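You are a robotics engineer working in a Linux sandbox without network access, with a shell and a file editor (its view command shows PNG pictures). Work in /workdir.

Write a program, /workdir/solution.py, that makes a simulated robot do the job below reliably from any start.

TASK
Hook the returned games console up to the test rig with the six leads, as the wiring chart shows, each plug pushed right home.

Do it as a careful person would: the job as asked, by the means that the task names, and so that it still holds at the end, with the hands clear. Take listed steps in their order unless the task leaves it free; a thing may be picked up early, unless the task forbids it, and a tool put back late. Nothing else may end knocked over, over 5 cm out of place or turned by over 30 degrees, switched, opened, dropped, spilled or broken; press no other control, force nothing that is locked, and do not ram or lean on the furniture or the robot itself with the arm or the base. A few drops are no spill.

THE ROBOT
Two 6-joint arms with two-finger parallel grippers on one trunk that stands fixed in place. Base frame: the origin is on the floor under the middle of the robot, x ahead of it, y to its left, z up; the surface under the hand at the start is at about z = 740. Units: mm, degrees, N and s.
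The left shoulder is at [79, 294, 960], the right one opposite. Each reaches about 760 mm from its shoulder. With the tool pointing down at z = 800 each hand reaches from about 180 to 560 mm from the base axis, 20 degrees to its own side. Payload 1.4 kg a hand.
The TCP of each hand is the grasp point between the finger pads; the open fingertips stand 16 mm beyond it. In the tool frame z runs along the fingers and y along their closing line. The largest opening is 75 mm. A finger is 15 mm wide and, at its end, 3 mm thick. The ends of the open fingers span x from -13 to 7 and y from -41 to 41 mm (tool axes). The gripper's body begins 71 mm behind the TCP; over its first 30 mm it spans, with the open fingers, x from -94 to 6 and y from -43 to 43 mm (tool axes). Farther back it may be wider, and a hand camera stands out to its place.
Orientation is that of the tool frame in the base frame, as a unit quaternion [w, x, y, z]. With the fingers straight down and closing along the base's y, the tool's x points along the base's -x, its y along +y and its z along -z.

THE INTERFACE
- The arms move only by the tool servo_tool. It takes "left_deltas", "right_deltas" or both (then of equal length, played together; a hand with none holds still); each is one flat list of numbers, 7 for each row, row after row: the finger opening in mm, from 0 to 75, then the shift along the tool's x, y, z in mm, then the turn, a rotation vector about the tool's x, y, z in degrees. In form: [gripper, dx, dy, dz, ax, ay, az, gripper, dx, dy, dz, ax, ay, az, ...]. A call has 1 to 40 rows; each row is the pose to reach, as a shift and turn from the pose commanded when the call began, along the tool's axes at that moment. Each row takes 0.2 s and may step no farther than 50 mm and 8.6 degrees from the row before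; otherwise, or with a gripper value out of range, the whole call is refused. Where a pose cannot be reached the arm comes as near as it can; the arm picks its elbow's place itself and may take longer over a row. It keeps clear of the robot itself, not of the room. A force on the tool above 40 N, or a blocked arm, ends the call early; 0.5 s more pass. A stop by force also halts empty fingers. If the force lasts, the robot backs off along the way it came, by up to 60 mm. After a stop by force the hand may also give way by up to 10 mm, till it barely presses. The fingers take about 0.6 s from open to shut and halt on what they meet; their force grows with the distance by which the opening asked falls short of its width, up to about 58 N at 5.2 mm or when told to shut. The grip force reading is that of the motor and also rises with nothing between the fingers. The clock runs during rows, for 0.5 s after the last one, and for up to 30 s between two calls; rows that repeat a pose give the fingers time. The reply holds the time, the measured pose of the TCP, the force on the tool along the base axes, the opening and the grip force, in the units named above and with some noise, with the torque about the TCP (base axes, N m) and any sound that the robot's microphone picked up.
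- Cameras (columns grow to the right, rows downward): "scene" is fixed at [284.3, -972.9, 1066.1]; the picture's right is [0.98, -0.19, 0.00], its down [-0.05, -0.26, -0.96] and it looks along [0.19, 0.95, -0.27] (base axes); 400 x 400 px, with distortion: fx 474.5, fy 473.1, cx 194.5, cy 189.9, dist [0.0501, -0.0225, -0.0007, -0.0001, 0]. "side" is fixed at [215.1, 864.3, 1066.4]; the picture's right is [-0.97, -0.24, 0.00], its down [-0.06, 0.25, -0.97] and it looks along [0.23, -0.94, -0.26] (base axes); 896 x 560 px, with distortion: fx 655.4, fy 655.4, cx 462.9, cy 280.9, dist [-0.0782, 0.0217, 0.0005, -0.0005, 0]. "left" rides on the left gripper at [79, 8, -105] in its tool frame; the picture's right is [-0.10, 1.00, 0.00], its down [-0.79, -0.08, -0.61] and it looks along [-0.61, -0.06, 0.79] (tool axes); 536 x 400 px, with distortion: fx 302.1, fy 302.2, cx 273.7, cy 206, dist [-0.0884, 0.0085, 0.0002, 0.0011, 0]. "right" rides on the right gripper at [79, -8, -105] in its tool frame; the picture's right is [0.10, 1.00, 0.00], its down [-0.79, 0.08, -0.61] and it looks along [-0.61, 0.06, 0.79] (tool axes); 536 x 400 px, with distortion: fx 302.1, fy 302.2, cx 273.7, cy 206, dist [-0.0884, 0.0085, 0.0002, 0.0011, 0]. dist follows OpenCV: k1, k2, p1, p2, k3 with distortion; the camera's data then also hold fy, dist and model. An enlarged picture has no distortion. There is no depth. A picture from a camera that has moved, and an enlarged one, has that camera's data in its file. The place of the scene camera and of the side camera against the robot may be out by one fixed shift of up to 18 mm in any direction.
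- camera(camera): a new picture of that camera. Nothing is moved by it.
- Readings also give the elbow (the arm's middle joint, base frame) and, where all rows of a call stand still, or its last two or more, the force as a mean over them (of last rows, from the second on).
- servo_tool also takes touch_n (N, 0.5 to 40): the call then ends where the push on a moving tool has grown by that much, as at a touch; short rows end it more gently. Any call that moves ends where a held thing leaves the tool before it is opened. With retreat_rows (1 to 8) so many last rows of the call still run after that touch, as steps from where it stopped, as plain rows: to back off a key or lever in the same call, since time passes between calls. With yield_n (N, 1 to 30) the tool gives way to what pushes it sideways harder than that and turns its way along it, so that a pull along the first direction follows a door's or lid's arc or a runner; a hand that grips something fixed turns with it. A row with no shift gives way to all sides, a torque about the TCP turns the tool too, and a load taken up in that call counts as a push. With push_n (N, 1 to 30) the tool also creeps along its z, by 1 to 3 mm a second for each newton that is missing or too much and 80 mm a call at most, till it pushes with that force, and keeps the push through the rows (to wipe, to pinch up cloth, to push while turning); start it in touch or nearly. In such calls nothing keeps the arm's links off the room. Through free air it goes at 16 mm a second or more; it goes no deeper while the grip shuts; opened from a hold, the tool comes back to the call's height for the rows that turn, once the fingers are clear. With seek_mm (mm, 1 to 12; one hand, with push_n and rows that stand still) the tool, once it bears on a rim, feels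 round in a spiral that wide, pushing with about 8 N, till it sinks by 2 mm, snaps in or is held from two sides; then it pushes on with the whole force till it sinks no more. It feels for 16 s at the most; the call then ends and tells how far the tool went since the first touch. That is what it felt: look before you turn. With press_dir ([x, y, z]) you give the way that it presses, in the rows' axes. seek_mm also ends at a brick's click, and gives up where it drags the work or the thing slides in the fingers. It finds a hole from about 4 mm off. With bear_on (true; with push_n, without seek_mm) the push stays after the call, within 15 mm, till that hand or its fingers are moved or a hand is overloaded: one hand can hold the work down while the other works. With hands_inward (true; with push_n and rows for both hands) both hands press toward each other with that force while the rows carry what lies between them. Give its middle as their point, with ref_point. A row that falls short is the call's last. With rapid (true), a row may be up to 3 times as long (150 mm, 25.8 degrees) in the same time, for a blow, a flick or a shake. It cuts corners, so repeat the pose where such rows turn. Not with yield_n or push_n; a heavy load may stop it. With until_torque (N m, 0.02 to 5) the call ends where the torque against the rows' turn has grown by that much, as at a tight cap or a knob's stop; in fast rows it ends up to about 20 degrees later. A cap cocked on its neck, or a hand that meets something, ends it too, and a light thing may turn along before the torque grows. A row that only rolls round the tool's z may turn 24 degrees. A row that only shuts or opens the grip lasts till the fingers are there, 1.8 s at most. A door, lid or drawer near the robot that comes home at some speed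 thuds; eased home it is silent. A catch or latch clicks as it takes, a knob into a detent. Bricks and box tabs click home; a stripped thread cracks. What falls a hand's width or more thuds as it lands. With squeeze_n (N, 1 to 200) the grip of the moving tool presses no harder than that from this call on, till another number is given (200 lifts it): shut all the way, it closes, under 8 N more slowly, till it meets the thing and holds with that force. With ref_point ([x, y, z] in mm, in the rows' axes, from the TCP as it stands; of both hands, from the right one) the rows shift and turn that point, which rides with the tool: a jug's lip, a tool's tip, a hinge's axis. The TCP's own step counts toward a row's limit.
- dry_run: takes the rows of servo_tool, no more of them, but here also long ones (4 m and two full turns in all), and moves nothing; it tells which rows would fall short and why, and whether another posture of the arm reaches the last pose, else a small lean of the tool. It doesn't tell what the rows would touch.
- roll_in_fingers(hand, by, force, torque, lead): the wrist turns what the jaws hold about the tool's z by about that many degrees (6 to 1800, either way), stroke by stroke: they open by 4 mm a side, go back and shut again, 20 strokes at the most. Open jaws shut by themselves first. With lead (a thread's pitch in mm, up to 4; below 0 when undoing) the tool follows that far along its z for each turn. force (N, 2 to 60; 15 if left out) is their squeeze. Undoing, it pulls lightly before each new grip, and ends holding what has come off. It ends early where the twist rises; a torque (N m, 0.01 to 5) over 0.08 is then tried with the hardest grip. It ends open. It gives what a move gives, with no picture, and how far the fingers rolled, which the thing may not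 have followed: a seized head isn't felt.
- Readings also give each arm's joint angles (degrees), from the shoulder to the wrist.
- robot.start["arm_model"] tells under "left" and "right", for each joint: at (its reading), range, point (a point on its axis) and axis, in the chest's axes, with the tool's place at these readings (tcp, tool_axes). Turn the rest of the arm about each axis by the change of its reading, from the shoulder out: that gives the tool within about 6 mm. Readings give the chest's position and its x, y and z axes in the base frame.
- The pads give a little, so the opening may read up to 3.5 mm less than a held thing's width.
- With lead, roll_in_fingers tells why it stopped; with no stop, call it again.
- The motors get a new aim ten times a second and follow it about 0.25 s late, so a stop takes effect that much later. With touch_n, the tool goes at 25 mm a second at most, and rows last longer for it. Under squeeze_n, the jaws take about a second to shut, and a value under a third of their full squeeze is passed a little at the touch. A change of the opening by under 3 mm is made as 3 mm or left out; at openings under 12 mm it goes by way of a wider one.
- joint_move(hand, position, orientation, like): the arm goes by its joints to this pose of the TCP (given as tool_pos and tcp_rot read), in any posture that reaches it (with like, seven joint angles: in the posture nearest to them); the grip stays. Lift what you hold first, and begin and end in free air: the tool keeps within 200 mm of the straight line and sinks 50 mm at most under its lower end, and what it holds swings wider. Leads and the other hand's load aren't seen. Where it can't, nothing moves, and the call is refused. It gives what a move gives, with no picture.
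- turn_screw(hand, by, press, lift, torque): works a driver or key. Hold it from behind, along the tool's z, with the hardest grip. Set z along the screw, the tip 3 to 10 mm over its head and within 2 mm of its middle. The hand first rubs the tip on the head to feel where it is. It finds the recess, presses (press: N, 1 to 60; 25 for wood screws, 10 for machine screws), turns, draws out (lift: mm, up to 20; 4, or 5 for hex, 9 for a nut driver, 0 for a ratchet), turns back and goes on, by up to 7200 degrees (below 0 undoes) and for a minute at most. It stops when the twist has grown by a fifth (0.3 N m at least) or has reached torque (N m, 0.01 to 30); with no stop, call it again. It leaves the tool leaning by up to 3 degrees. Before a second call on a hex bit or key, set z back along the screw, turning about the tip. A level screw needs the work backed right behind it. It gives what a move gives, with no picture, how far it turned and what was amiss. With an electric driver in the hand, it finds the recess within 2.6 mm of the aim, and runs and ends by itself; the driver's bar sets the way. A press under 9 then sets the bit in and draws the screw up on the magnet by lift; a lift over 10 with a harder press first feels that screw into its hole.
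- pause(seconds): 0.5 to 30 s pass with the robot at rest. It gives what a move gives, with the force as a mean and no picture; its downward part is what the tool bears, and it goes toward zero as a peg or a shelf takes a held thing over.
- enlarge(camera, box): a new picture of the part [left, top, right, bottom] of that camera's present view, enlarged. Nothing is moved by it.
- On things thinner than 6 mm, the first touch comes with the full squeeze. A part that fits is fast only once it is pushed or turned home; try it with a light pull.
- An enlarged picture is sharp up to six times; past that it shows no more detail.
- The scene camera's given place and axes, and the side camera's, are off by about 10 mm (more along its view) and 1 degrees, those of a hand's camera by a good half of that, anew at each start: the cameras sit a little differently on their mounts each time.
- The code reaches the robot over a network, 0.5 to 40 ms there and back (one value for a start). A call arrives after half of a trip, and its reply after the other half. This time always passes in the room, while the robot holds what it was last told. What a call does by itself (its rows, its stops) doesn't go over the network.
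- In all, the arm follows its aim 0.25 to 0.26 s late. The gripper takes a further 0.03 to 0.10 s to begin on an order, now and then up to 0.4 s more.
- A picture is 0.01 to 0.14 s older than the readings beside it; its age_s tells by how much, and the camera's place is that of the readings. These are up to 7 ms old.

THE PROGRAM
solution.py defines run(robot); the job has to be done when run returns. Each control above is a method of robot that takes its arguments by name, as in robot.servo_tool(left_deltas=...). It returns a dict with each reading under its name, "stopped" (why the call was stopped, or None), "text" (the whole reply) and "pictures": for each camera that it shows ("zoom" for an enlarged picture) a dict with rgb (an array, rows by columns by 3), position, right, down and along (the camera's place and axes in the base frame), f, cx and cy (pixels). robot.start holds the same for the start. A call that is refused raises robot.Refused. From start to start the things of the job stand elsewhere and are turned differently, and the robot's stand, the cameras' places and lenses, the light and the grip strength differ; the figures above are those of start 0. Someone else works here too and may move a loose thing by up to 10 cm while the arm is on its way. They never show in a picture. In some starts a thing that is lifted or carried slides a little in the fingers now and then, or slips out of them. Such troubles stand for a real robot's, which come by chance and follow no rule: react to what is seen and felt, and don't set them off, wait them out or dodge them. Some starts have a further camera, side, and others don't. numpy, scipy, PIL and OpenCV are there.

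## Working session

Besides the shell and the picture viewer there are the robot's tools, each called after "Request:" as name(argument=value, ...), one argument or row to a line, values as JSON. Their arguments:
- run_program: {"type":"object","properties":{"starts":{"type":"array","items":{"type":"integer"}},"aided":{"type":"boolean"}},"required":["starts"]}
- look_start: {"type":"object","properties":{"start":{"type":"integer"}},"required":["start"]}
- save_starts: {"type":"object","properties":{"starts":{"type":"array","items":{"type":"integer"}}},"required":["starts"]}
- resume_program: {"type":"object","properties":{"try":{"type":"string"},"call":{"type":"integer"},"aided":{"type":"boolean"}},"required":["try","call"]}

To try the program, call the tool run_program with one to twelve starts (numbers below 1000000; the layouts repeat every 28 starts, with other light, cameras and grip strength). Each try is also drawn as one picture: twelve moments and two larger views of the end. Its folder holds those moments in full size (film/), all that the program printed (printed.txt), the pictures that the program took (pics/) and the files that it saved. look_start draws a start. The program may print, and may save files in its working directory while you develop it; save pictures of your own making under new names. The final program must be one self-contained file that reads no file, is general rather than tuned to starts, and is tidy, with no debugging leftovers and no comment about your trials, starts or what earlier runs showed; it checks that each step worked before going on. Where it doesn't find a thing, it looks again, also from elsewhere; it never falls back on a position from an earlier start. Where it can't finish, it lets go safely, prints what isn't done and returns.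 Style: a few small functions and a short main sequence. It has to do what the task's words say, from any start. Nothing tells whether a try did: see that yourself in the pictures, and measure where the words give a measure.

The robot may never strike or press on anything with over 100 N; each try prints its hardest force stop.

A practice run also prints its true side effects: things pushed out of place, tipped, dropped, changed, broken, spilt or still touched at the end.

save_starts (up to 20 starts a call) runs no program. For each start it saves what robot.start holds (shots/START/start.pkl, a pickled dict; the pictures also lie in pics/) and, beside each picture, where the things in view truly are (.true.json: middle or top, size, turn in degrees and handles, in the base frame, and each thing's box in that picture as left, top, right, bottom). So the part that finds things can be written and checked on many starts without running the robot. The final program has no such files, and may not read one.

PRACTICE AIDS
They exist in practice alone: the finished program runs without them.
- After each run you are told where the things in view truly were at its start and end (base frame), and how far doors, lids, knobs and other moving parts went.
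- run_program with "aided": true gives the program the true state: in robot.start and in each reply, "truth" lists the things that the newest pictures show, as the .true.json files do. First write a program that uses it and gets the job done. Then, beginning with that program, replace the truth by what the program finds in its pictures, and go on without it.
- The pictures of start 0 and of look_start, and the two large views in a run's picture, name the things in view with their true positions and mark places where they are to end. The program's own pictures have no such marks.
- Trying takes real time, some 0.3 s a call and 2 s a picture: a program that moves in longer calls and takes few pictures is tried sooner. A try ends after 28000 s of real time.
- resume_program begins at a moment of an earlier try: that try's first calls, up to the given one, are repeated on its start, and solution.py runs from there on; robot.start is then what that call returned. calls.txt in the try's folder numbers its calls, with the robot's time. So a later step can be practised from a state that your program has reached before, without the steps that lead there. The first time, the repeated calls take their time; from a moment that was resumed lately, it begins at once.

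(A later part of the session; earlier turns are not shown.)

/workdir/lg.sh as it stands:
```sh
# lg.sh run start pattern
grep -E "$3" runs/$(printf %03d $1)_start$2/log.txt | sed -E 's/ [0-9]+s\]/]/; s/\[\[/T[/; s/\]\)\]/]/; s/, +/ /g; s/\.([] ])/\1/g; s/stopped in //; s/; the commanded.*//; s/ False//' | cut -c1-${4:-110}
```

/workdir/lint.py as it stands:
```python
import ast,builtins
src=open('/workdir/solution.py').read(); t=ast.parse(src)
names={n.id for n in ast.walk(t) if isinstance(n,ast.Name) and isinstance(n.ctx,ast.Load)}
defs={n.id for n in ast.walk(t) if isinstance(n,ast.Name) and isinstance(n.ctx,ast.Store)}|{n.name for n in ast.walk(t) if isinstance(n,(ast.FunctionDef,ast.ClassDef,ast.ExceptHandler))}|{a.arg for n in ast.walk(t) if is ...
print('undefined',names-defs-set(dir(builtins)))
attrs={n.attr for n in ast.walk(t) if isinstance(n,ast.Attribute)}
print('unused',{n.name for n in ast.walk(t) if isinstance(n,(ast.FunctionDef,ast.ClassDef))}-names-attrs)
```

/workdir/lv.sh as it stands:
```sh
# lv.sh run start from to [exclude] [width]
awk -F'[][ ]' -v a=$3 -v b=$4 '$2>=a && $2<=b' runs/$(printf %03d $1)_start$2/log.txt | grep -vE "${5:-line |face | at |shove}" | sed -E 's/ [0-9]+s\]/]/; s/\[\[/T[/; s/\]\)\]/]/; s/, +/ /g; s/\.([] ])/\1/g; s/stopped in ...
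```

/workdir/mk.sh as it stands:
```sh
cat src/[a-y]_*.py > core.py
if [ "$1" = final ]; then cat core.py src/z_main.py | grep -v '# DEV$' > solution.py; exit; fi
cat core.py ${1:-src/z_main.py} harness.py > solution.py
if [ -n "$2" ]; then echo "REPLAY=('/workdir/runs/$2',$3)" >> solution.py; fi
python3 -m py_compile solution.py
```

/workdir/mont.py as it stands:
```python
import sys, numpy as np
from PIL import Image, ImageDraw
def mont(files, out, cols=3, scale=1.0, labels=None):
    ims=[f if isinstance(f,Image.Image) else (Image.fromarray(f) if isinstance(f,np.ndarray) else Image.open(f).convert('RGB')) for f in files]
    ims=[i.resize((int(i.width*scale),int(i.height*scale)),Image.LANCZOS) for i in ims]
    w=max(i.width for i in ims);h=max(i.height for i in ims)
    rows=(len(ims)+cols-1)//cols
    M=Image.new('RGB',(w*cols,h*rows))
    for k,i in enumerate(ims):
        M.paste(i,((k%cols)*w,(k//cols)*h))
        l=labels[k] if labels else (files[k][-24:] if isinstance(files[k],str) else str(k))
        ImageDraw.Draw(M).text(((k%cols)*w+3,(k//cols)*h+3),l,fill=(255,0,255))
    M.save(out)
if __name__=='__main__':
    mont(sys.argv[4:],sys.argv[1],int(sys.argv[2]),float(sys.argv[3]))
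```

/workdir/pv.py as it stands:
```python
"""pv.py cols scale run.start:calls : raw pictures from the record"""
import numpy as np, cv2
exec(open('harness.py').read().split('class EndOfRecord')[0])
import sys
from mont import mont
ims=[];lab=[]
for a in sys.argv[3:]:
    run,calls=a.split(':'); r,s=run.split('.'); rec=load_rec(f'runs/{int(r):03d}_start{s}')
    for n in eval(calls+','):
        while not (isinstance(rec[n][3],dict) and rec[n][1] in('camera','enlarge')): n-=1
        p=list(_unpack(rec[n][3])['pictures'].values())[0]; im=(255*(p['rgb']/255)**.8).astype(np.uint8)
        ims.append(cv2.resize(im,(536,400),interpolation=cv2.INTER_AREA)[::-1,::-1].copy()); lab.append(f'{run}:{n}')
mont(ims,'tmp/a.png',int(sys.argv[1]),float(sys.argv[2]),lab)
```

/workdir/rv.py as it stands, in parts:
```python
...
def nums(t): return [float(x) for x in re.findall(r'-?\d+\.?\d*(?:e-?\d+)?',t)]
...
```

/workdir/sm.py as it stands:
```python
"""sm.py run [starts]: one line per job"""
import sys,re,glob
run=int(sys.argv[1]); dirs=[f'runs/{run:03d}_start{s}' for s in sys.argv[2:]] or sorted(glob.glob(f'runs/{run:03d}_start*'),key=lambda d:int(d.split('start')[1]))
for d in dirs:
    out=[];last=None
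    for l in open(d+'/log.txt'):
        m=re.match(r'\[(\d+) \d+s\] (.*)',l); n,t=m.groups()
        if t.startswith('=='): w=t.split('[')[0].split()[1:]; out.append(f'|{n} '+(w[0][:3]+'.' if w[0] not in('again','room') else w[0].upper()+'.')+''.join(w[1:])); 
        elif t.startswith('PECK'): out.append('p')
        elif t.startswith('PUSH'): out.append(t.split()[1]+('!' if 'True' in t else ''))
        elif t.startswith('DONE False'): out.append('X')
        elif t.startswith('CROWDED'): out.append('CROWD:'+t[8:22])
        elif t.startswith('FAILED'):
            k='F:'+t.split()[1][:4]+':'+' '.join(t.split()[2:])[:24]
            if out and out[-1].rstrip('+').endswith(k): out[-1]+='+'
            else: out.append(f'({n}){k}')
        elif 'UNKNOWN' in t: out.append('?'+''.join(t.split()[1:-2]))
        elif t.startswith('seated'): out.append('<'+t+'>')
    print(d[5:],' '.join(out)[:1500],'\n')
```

```bash
cd /workdir && python3 sm.py 40; sh lg.sh 40 123 'PULL|== red|INSPECT VID' 200; python3 pv.py 3 0.9 "40.123:$(sh lg.sh 40 123 'PULL red|== red|INSPECT VIDEO True' 20 | tail -n +3 | sed 's/^\[\([0-9]*\).*/\1/' | head -9 | paste -sd,)"
```

```text
040_start123 |62 ROOM.red |105 bla.DCOUT CROWD:there is no ro |150 bla.DCOUT p 15! |216 bla.DCIN CROWD:something is i |263 bla.DCIN p 15! |335 gre.AUDIO p 15! |396 gre.AUDIOIN p 15! |464 red.VIDEO CROWD:covered |507 red.VIDEO p 15! |572 red.VIDEOIN p 15 21! |649 yel.NET p 15 21! |718 yel.NETIN p 15! |789 blu.USB2 p 15 21 27! |862 blu.STICK p 15! |932 whi.USB1 p 15! |995 whi.DRIVE p 15! <seated 12> <seated 12> 

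[67] PULL red [489.7 99.9] [455.1 79.9] 0 2.99 28.61 -50.83 -54.56
[111] PULL black [516.3 323.6] [451.3 361.1] 0 30.21 35.13 -22.66 -28.66
[226] PULL black [474.7 89.9] [453 102.4] 0 12.06 33.46 -63.56 -57.96
[438] INSPECT VIDEO empty 0.98
[441] INSPECT VIDEO IN empty 0.98
[464] == red VIDEO [420.8 72.5] -107.93
[470] PULL red [429.4 99.2] [451 86.7] 0 0.53 24.38 -32.12 -32.3
[481] INSPECT VIDEO empty 0.97
[484] INSPECT VIDEO IN empty 0.97
[507] == red VIDEO [450.9 53.8] -91.6
[546] INSPECT VIDEO True [-1.7 0.1 0.9 0.2 0.1 -0.3] 0.96 hole None
[549] INSPECT VIDEO IN empty 0.97
[572] == red VIDEO IN [488.2 463.6] 81.35
[616] INSPECT VIDEO True [-2.4 -0 1.2 0.3 -0.1 1.5] 1.0 hole None
[619] INSPECT VIDEO IN True [-1 0.2 0.4 1 0.6 0.2] 0.93 hole None
[1052] INSPECT VIDEO True [-2.6 -0.1 1.4 0.6 -0.2 3.5] 0.99 hole None
[1055] INSPECT VIDEO IN True [-0.9 0.2 0.4 1.1 0.6 0.4] 0.94 hole None
```

View /workdir/tmp/a.png

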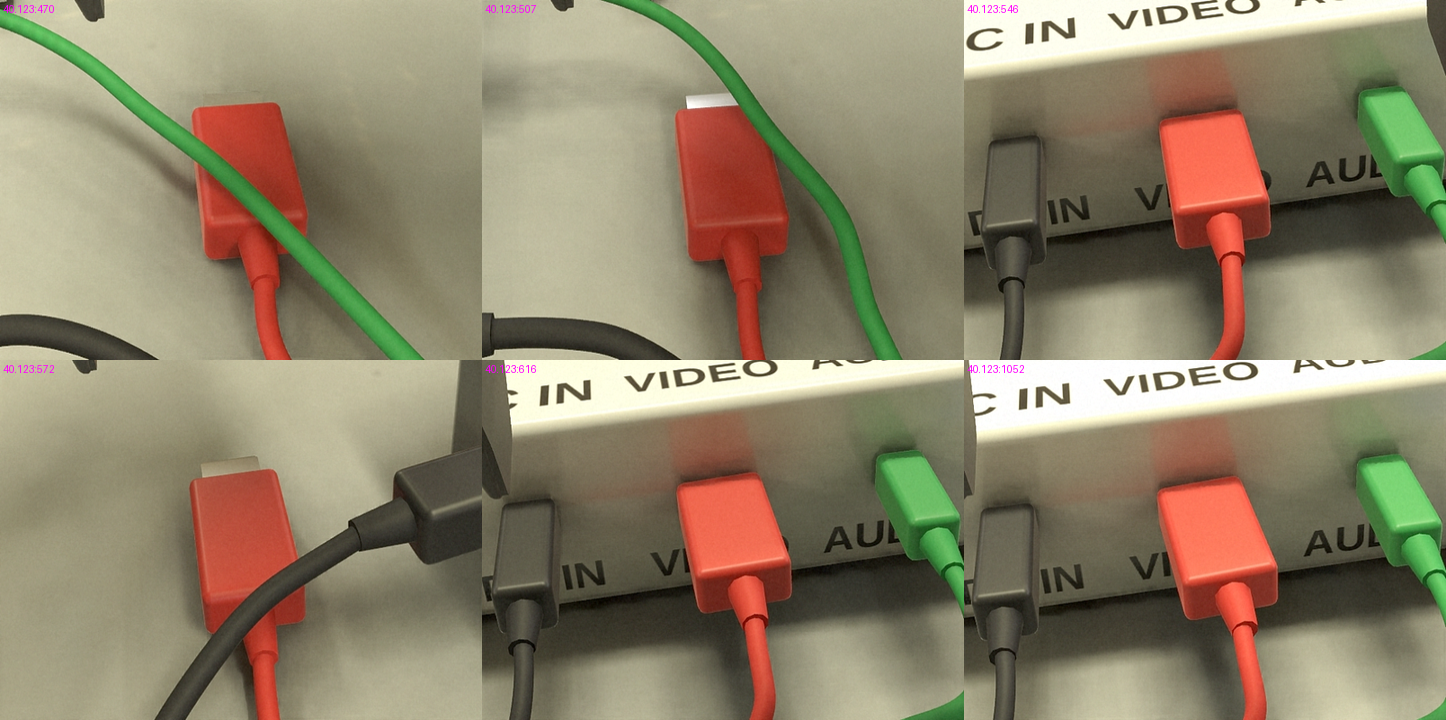

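```bash
cd /workdir && cat t86.py; python3 t86.py runs/040_* | cut -c1-400; sh lv.sh 39 123 1040 1056 'zzz' 170; sh lv.sh 39 134 150 216 'line|face' 170
```

```text
"""truth of seated plugs over time"""
import sys,glob,os
from gb import *; from rv import *
for d in sys.argv[1:]:
    rec=H['load_rec'](d); hist={}
    for e in rec:
        if not isinstance(e[3],dict): continue
        t=e[3].get('truth'); t=t['things'] if isinstance(t,dict) else t or []
        if e[1] not in('camera','enlarge'): continue
        for x in t:
            if x['name'].endswith('plug') and x['centre'][0]>508 and 770<x['centre'][2]<778:
                hist.setdefault((x['name'][:3],0),[]).append((e[0],x['centre'],x.get('yaw',0)+90,x.get('tilt')))
    print(d)
    for (name,_),h in hist.items():
        ys=np.array([c[1] for _,c,_,_ in h]); mid=(ys.min()+ys.max())/2
        for side in(ys<mid,ys>=mid):
            hh=[q for q,s in zip(h,side) if s]; out=[]; last=None
            for n,c,y,t in hh:
                k=(c[0],y,t)
                if last is None or abs(k[0]-last[0])>=2 or abs(y-last[1])>=2 or abs(t-last[2])>=2: out.append(f'{n}:{c[0]:.0f},{y:.0f},{t-90:.0f}'); last=k
            if abs(hh[-1][2])>=3 or abs(hh[-1][3]-90)>=3: print('  ',name,int(hh[-1][1][1]),' '.join(out[-7:]))
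runs/040_start123
   red 75 537:512,-1,0 540:518,-1,0 587:518,1,0 746:518,3,0
[1041] white [(3.08 317 -356 -95) (1.97 331 4 89) (0.44 515 164 -165) (0.4 497 -272 145)]
[1041] ends [(375.9587901489776) (250.69554741209896)] 1.97 -19.08
[1041] try white [331.5 4.3] 90.0
[1041] hold -4 (0 0 25) 166.22
[1044] plug [329.2 7 747.6] 92.35 0 [-9.1 0.8 2.2 -0 -0 2.4] 0.95
[1044] tail 0.86 1 0.02
[1044] hold -4 (0 0 25) 166.3
[1045] line [-0 -1.1 -1.3] [-0 -0.4 -0.1 0.1 0 -0.2]
[1046] plug [330.4 5.2 745.8] 92.14 0 [-1.8 -1.2 -1.8 0.3 -0.5 -0.2] 0.92
[1046] == white USB 1 [330.4 5.2] 92.14
[1046] plan USB 1 25 0
[1046] hold -4 (0 0 25) 165.26
[1047] line [0.2 1.7 0.4] [-0.1 -0.6 0.4 -0.3 0.1 -0.2]
[1048] line [-1.3 -0 -1.3] [-0.1 -0.6 0.3 -0.2 0.1 -0.3]
[1049] rolled 0.83 [0.3 -0 -0.1 0.8 -1.9 -0.1] 0.83
[1049] plug [329.9 4.4 747.6] 92.47 0 [-0.7 0.5 1.8 0.1 -1 0.3] 0.83
[1050] down -7 -0.09 0.42 room 165.26
[1051] down 5 0.12 -1.18 room 165.26
[1052] STOP row 1 (right hand): the force on the tool passed its limit at 40 N (the readings are from after the stop)
[1052] FAILED connect the arm was stopped
[151] INSPECT USB 1 True [-2.8 -0.2 -0.1 -1.8 1.2 -0.3] 0.76 hole None
[154] INSPECT DRIVE False empty 0.98
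[172] white [(2.38 418 -455 -75) (0.53 510 -198 89) (0.35 515 -511 180) (0.34 510 -120 -95)]
[172] try white [418.6 -455.8] -75.0
[172] hold -4 (0 0 25) 89.49
[175] plug [411.9 -427.7 739.4] -75.79 -3 [-10.9 -0.8 3.4 -3.7 2.3 -0.7] 0.87
[175] tail 0.14 2 0.0
[175] FAILED find_plug what lies there isn't the plug
[175] try white [510 -198.3] 90.0
[175] hold -4 (-12 0 25) 4.53
[178] rolled 0.52 [-0.3 -0.4 -0.3 -59.7 0.5 -0.8] 0.55
[178] plug [521.2 -208.3 737.2] 89.87 1 [-10 -11.2 1.2 1.7 2.3 -0.2] 0.52
[178] tail 0.28 0 0.05
[178] FAILED find_plug what lies there isn't the plug
[178] try white [515 -511.9] 180.0
[178] hold 12 (0 180 35) -39.0
[181] rolled 0.68 [-3.8 0.5 -3.5 16.4 -0.8 0.1] 0.6
[181] plug [532 -517.9 737.1] -178.95 -2 [-17 6.1 1.1 -2.5 0.9 1.1] 0.68
[181] tail 0.01 0 0.06
[181] FAILED find_plug what lies there isn't the plug
[181] try white [510.5 -120.1] -95.0
[181] hold -4 (6 12 25) -3.13
[185] rolled 0.31 [1.8 1.7 3.6 -41.2 -0 -2.8] 0.42
[185] plug [525.5 -130.8 736.4] 48.53 1 [16.1 6.2 0.4 1.2 1.8 -6.5] 0.31
[185] FAILED find_plug no plug is seen there
[185] FAILED connect no loose plug is to be seen
[188] INSPECT USB 1 True [-3.1 0.1 0.1 0.3 1.9 0.1] 0.83 hole None
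[191] INSPECT DRIVE False empty 0.98
[209] white [(2.61 429 -416 -75) (1.01 509 -78 95) (0.59 513 -258 -90) (0.49 455 -217 -155)]
[209] try white [429.2 -416.2] -75.0
[209] hold -4 (0 0 25) 79.35
[212] plug [410.3 -430 738.2] -75.09 -1 [-7.9 0.8 2.2 -1.3 2.7 -0.1] 0.91
[212] tail 1.0 1 0.0
[212] hold -4 (0 0 25) 98.28
[214] rolled 0.76 [15.9 1.8 -11.1 -30 -1.7 -1.6] 0.76
[214] plug [413.3 -426.3 738.3] -75.19 -2 [-2.8 3.9 0.1 -1.5 1.3 -0.1] 0.76
[214] == white DRIVE [413.3 -426.3] -75.19
[214] plan DRIVE 25 0
[214] hold -4 (0 0 25) 95.25
[216] plug [414.7 -428.8 737.8] -75.61 -3 [2.8 0.8 -0.3 -0.2 -0.9 -0.5] 0.93
```

```bash
cd /workdir && sh lg.sh 39 124 'PUSH|PECK|DONE|==|STOP|HEARD' 120 | head -90
```

```text
[91] == green AUDIO [437.8 65.5] -86.46
[126] PECK (0 0) [9.4 0.2 -0.4] []
[127] HEARD servo_tool snap
[128] PUSH 15 [13.9 0 -0.2] True []
[129] DONE True [12.1 -1.2 -0.4]
[160] == green AUDIO IN [372.2 241.8] 87.15
[187] PECK (0 0) [8 0.1 -0.1] []
[191] PUSH 15 [10.8 0.3 0.2] []
[193] HEARD servo_tool snap
[194] PUSH 21 [14.2 0 -0.3] True []
[195] DONE True [12.7 -0.7 -0.8]
[233] == red VIDEO [496.1 -20.3] -85.94
[261] PECK (0 0) [4.1 -0.3 0.1] []
[262] HEARD servo_tool snap
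[263] PUSH 15 [8.8 -0.1 -0.7] True []
[264] DONE True [7.3 -1.4 -1 ]
[295] == red VIDEO IN [484.3 375.8] 88.93
[324] PECK (0 0) [2.2 -0.5 0.2] []
[328] PUSH 15 [5.1 -0.3 0.4] []
[330] HEARD servo_tool snap
[331] PUSH 21 [9.5 -0.2 0.4] True []
[332] DONE True [8.2 -0 -0.2]
[370] == black DC OUT [349.1 354.6] 87.5
[407] PECK (0 0) [6.2 0 -0.3] []
[408] HEARD servo_tool snap
[409] PUSH 15 [10 -0.3 -0.2] True []
[410] DONE True [8.6 0.7 -0.9]
[441] == black DC IN [317.9 31.5] -92.33
[473] PECK (0 0) [5.6 -0.4 -0.2] []
[474] HEARD servo_tool snap
[475] PUSH 15 [10.1 -0.2 -0.2] True []
[476] DONE True [8.1 -1 -1 ]
[514] == white USB 1 [356.6 -45.9] 99.67
[550] PECK (0 0) [1.7 0.2 0.1] []
[554] PUSH 15 [5.3 0.1 0.4] []
[556] HEARD servo_tool snap
[557] PUSH 21 [8.3 -0.3 -0.1] True []
[558] DONE True [6 1.6 -0 ]
[589] == white DRIVE [386.5 -318.7] -86.79
[620] PECK (0 0) [1.9 0.4 0.1] []
[622] HEARD servo_tool snap
[623] PUSH 15 [8.2 0.5 -0.1] True []
[624] DONE True [7.1 1.4 -1 ]
[662] == blue USB 2 [465.2 -77.4] 90.14
[689] PECK (0 0) [1.9 -0.1 -0 ] []
[693] PUSH 15 [4.5 -0.3 0.1] []
[695] HEARD servo_tool snap
[696] PUSH 21 [8.5 -0.6 -0.1] True []
[697] DONE True [7 0.8 -0.5]
[728] == blue STICK [496.1 -483.2] -85.44
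[760] PECK (0 0) [2.3 -0.1 0.1] []
[764] PUSH 15 [5.2 -0.1 0.2] []
[766] HEARD servo_tool snap
[767] PUSH 21 [8.9 -0.2 -0.1] True []
[768] DONE True [7.9 0.3 -0.4]
[806] == yellow NET IN [340.7 -451.1] -93.94
[838] PECK (0 0) [7.5 -0.2 2 ] []
[842] PUSH 15 [9.5 -0.1 1.3] []
[844] HEARD servo_tool snap
[845] PUSH 21 [12.7 -0.4 0.1] True []
[846] DONE True [11.7 -2.2 0.3]
[877] == yellow NET [334.9 -99.7] 88.3
[906] PECK (0 0) [7 0.2 -0.1] []
[908] HEARD servo_tool snap
[909] PUSH 15 [12.6 -0 -0 ] True []
[910] DONE True [11.7 1.2 -0.2]
```

```bash
cd /workdir && cat > t92.py <<'E'
import sys,glob,os
from gb import *; from rv import *
F=[]
for d in sorted(glob.glob('runs/039*')):
    rec={e[0]:e for e in H['load_rec'](d)}
    log=[(int(l[1:].split()[0]),l.split('] ',1)[1].strip()) for l in open(f'{d}/log.txt') if l.startswith('[')]
    for i,(n,t) in enumerate(log):
        if t.startswith('down -7'):
            side='left' if 'left_deltas' in rec[n][2] else 'right'
            m=n+1
            while rec[m][1]=='servo_tool' and rec[m][2].get(side+'_deltas',[1])[0]>0 and m<n+4: m+=1
            if rec[m][1]!='servo_tool' or rec[m][2].get(side+'_deltas',[1])[0]>0: continue
            z=[rec[k][3][side+'_tool_pos'][2] for k in (n,m-1,m)]
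            F.append([rec[k][3][side+'_wrist_force'][2] for k in (n,m-1,m)]+[m-n-1,nums(log[i+m-n-1][1])[2],rec[m][3][side+'_tool_pos'][0],z[2]-z[1]])
F=np.array(F); print(len(F)); print(np.percentile(F,[0,5,25,50,75,95,100],axis=0)); print(F[np.argsort(-F[:,2])[:10]])
E
python3 t92.py
```

```text
162
[[ -0.2   0.5   0.5   1.   -3.6 277.1  -1.5]
 [  0.2   3.7   2.4   1.   -1.4 314.7  -0.6]
 [  1.1   5.    4.1   1.   -0.2 363.2  -0.3]
 [  1.6   6.1   5.2   1.    0.8 416.4  -0.1]
 [  1.9   7.3   7.2   1.    1.7 467.4   0. ]
 [  2.6   9.8   9.6   1.    4.  497.1   0.6]
 [  4.   13.9  14.1   2.    6.5 513.8   2.5]]
[[  2.8  11.1  14.1   1.    2.3 324.3  -0.5]
 [  2.7  11.6  13.7   1.    1.6 311.1  -0.6]
 [  2.4  10.4  13.5   1.    3.9 385.5  -0.5]
 [  1.4  11.5  11.1   1.    0.8 282.5  -0.2]
 [  1.5  13.9  10.8   1.    6.  371.4  -0.6]
 [ -0.1  10.1  10.2   1.    2.8 329.4  -0.1]
 [  2.3   8.8  10.2   1.    1.8 364.1  -0.1]
 [  1.8   8.5   9.9   1.    2.7 374.7  -0.9]
 [  1.3   8.2   9.6   1.    1.7 277.1  -0.3]
 [  1.4   9.6   9.4   1.    0.9 327.    0. ]]
```

```bash
cd /workdir && python3 - <<'E'
from gb import *; from rv import *
rec={e[0]:e for e in H['load_rec']('runs/039_start123')}
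for n in range(1048,1056):
    e=rec[n]
    if e[1]=='servo_tool': r=e[3]; print(n,np.array(e[2]['right_deltas'])[-7:],r['right_tool_pos'],r['right_wrist_force'],r['right_wrist_torque'],r['right_width'],r['right_joint angles'],r['stopped'],r.get('heard'))
print(rec[1052][3]['text'][:900])
E
python3 pv.py 3 0.8 39.123:1046,1049,1084,1086
```

```text
1048 [33.   1.6  0.8  0.1  0.1 -0.   0. ] [330.1, -22.8, 774.0] [-1.8, -1.1, 2.4] [0.0, 0.05, -0.03] 32.8 [42.3, 31.9, 0.0, 114.1, 17.3, 71.1, -47.0] None None
1050 [33.   4.2 -0.3  7.3 -0.1 -0.  -0.3] [331.2, -23.7, 766.5] [-1.6, -0.7, 3.0] [-0.07, 0.07, -0.03] 32.8 [42.1, 32.9, 0.0, 114.7, 15.7, 71.1, -47.6] None None
1051 [33.   5.   0.1 10.8 -0.  -0.   0. ] [331.0, -23.9, 757.9] [-1.8, -1.3, 6.6] [-0.06, -0.06, -0.04] 32.5 [42.1, 34.3, 0.0, 115.0, 14.2, 71.1, -47.6] None None
1052 [ 0. -0.  0. -0.  0.  0.  0.] [331.8, -23.0, 758.7] [1.4, 0.5, 0.5] [-0.04, 0.06, 0.01] 21.6 [42.1, 34.2, 0.0, 115.0, 14.0, 71.1, -47.5] stopped in row 1 (right hand): the force on the tool passed its limit at 40 N (the readings are from after the stop); the commanded pose is now the measured one None
1053 [31.6 -0.  -0.  -0.  -0.   0.  -0. ] [331.6, -22.7, 758.7] [1.0, 1.0, -0.8] [-0.01, 0.0, 0.06] 32.0 [42.2, 34.2, 0.0, 115.0, 13.9, 71.1, -47.5] None None
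1054 [ 31.6 -39.7  19.7 -82.3   0.   -0.   -0. ] [309.1, -25.5, 844.2] [0.1, -1.4, -2.8] [0.08, -0.04, 0.04] 32.0 [44.2, 19.9, 0.0, 113.2, 30.2, 71.4, -45.6] None None
time: 1489.9
left_tool_pos: [330.2, 482.5, 899.4]
left_tcp_rot: [-0.001, -0.002, 1.0, 0.0]
left_wrist_force: [-1.2, 0.0, -0.8]
left_mean force: [-0.01, -0.23, 0.01]
left_wrist_torque: [-0.01, 0.0, -0.02]
left_width: 74.6
left_gripper_force: 0.0
left_joint angles: [-30.1, 22.3, 0.0, 96.4, 61.4, 90.1, -30.0]
left_elbow: [164.1, 360.1, 1204.0]
right_tool_pos: [331.8, -23.0, 758.7]
right_tcp_rot: [-0.153, 0.705, -0.675, -0.156]
right_wrist_force: [1.4, 0.5, 0.5]
right_mean force: [-1.3, -1.34, 7.43]
right_wrist_torque: [-0.04, 0.06, 0.01]
right_width: 21.6
right_gripper_force: 7.2
right_joint angles: [42.1, 34.2, 0.0, 115.0, 14.0, 71.1, -47.5]
right_elbow: [185.1, -186.9, 1178.2]
right joints allow a turn about the tool's z of: [170.0, -70.0]
chest position: [-0.1, -0.1, 959.9]
chest axes: [[1.0, 0.0, 0.0], [0.0, 1.0, 0.0], [0.0, 0.0, 1.0]]
stops so far: 5, the hardest at 40 N
stopped in row
```

View /workdir/tmp/a.png

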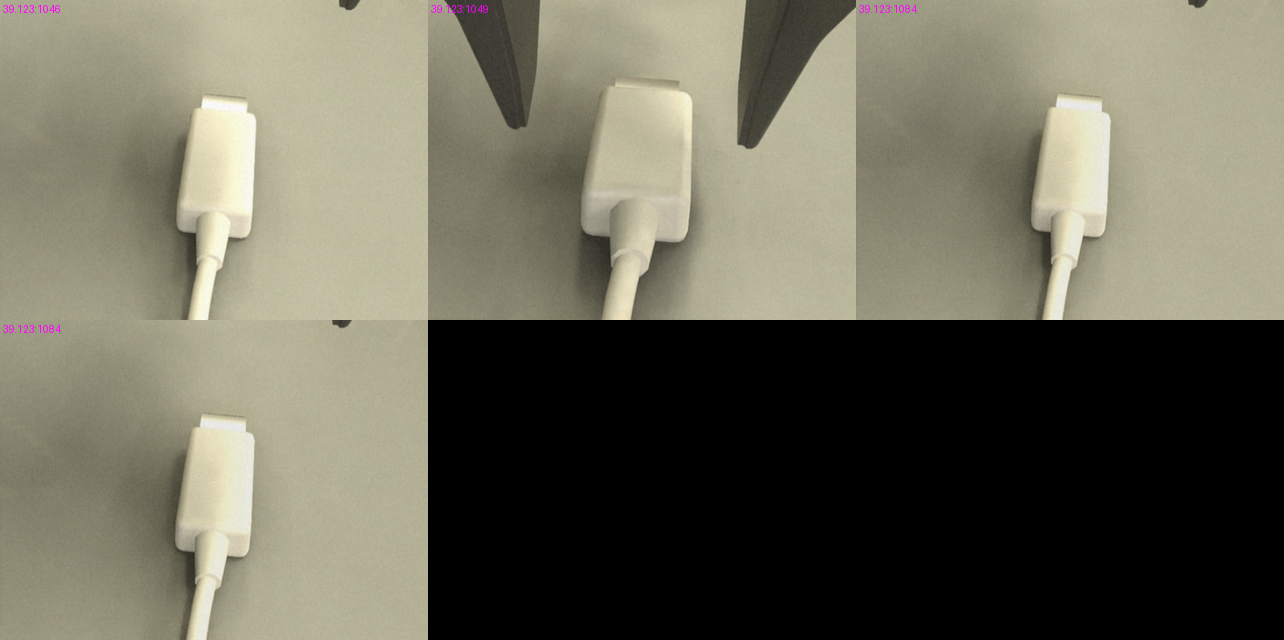

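```bash
cd /workdir && sh mk.sh && python3 lint.py && cp solution.py sol041.py && tail -2 solution.py
```

```text
undefined set()
unused {'__init__', 'live', '__getattr__', '__exit__', '__enter__'}
        if t and issubclass(t, self.kind):
            say('FAILED', tb.tb_frame.f_code.co_name, v); return True
```

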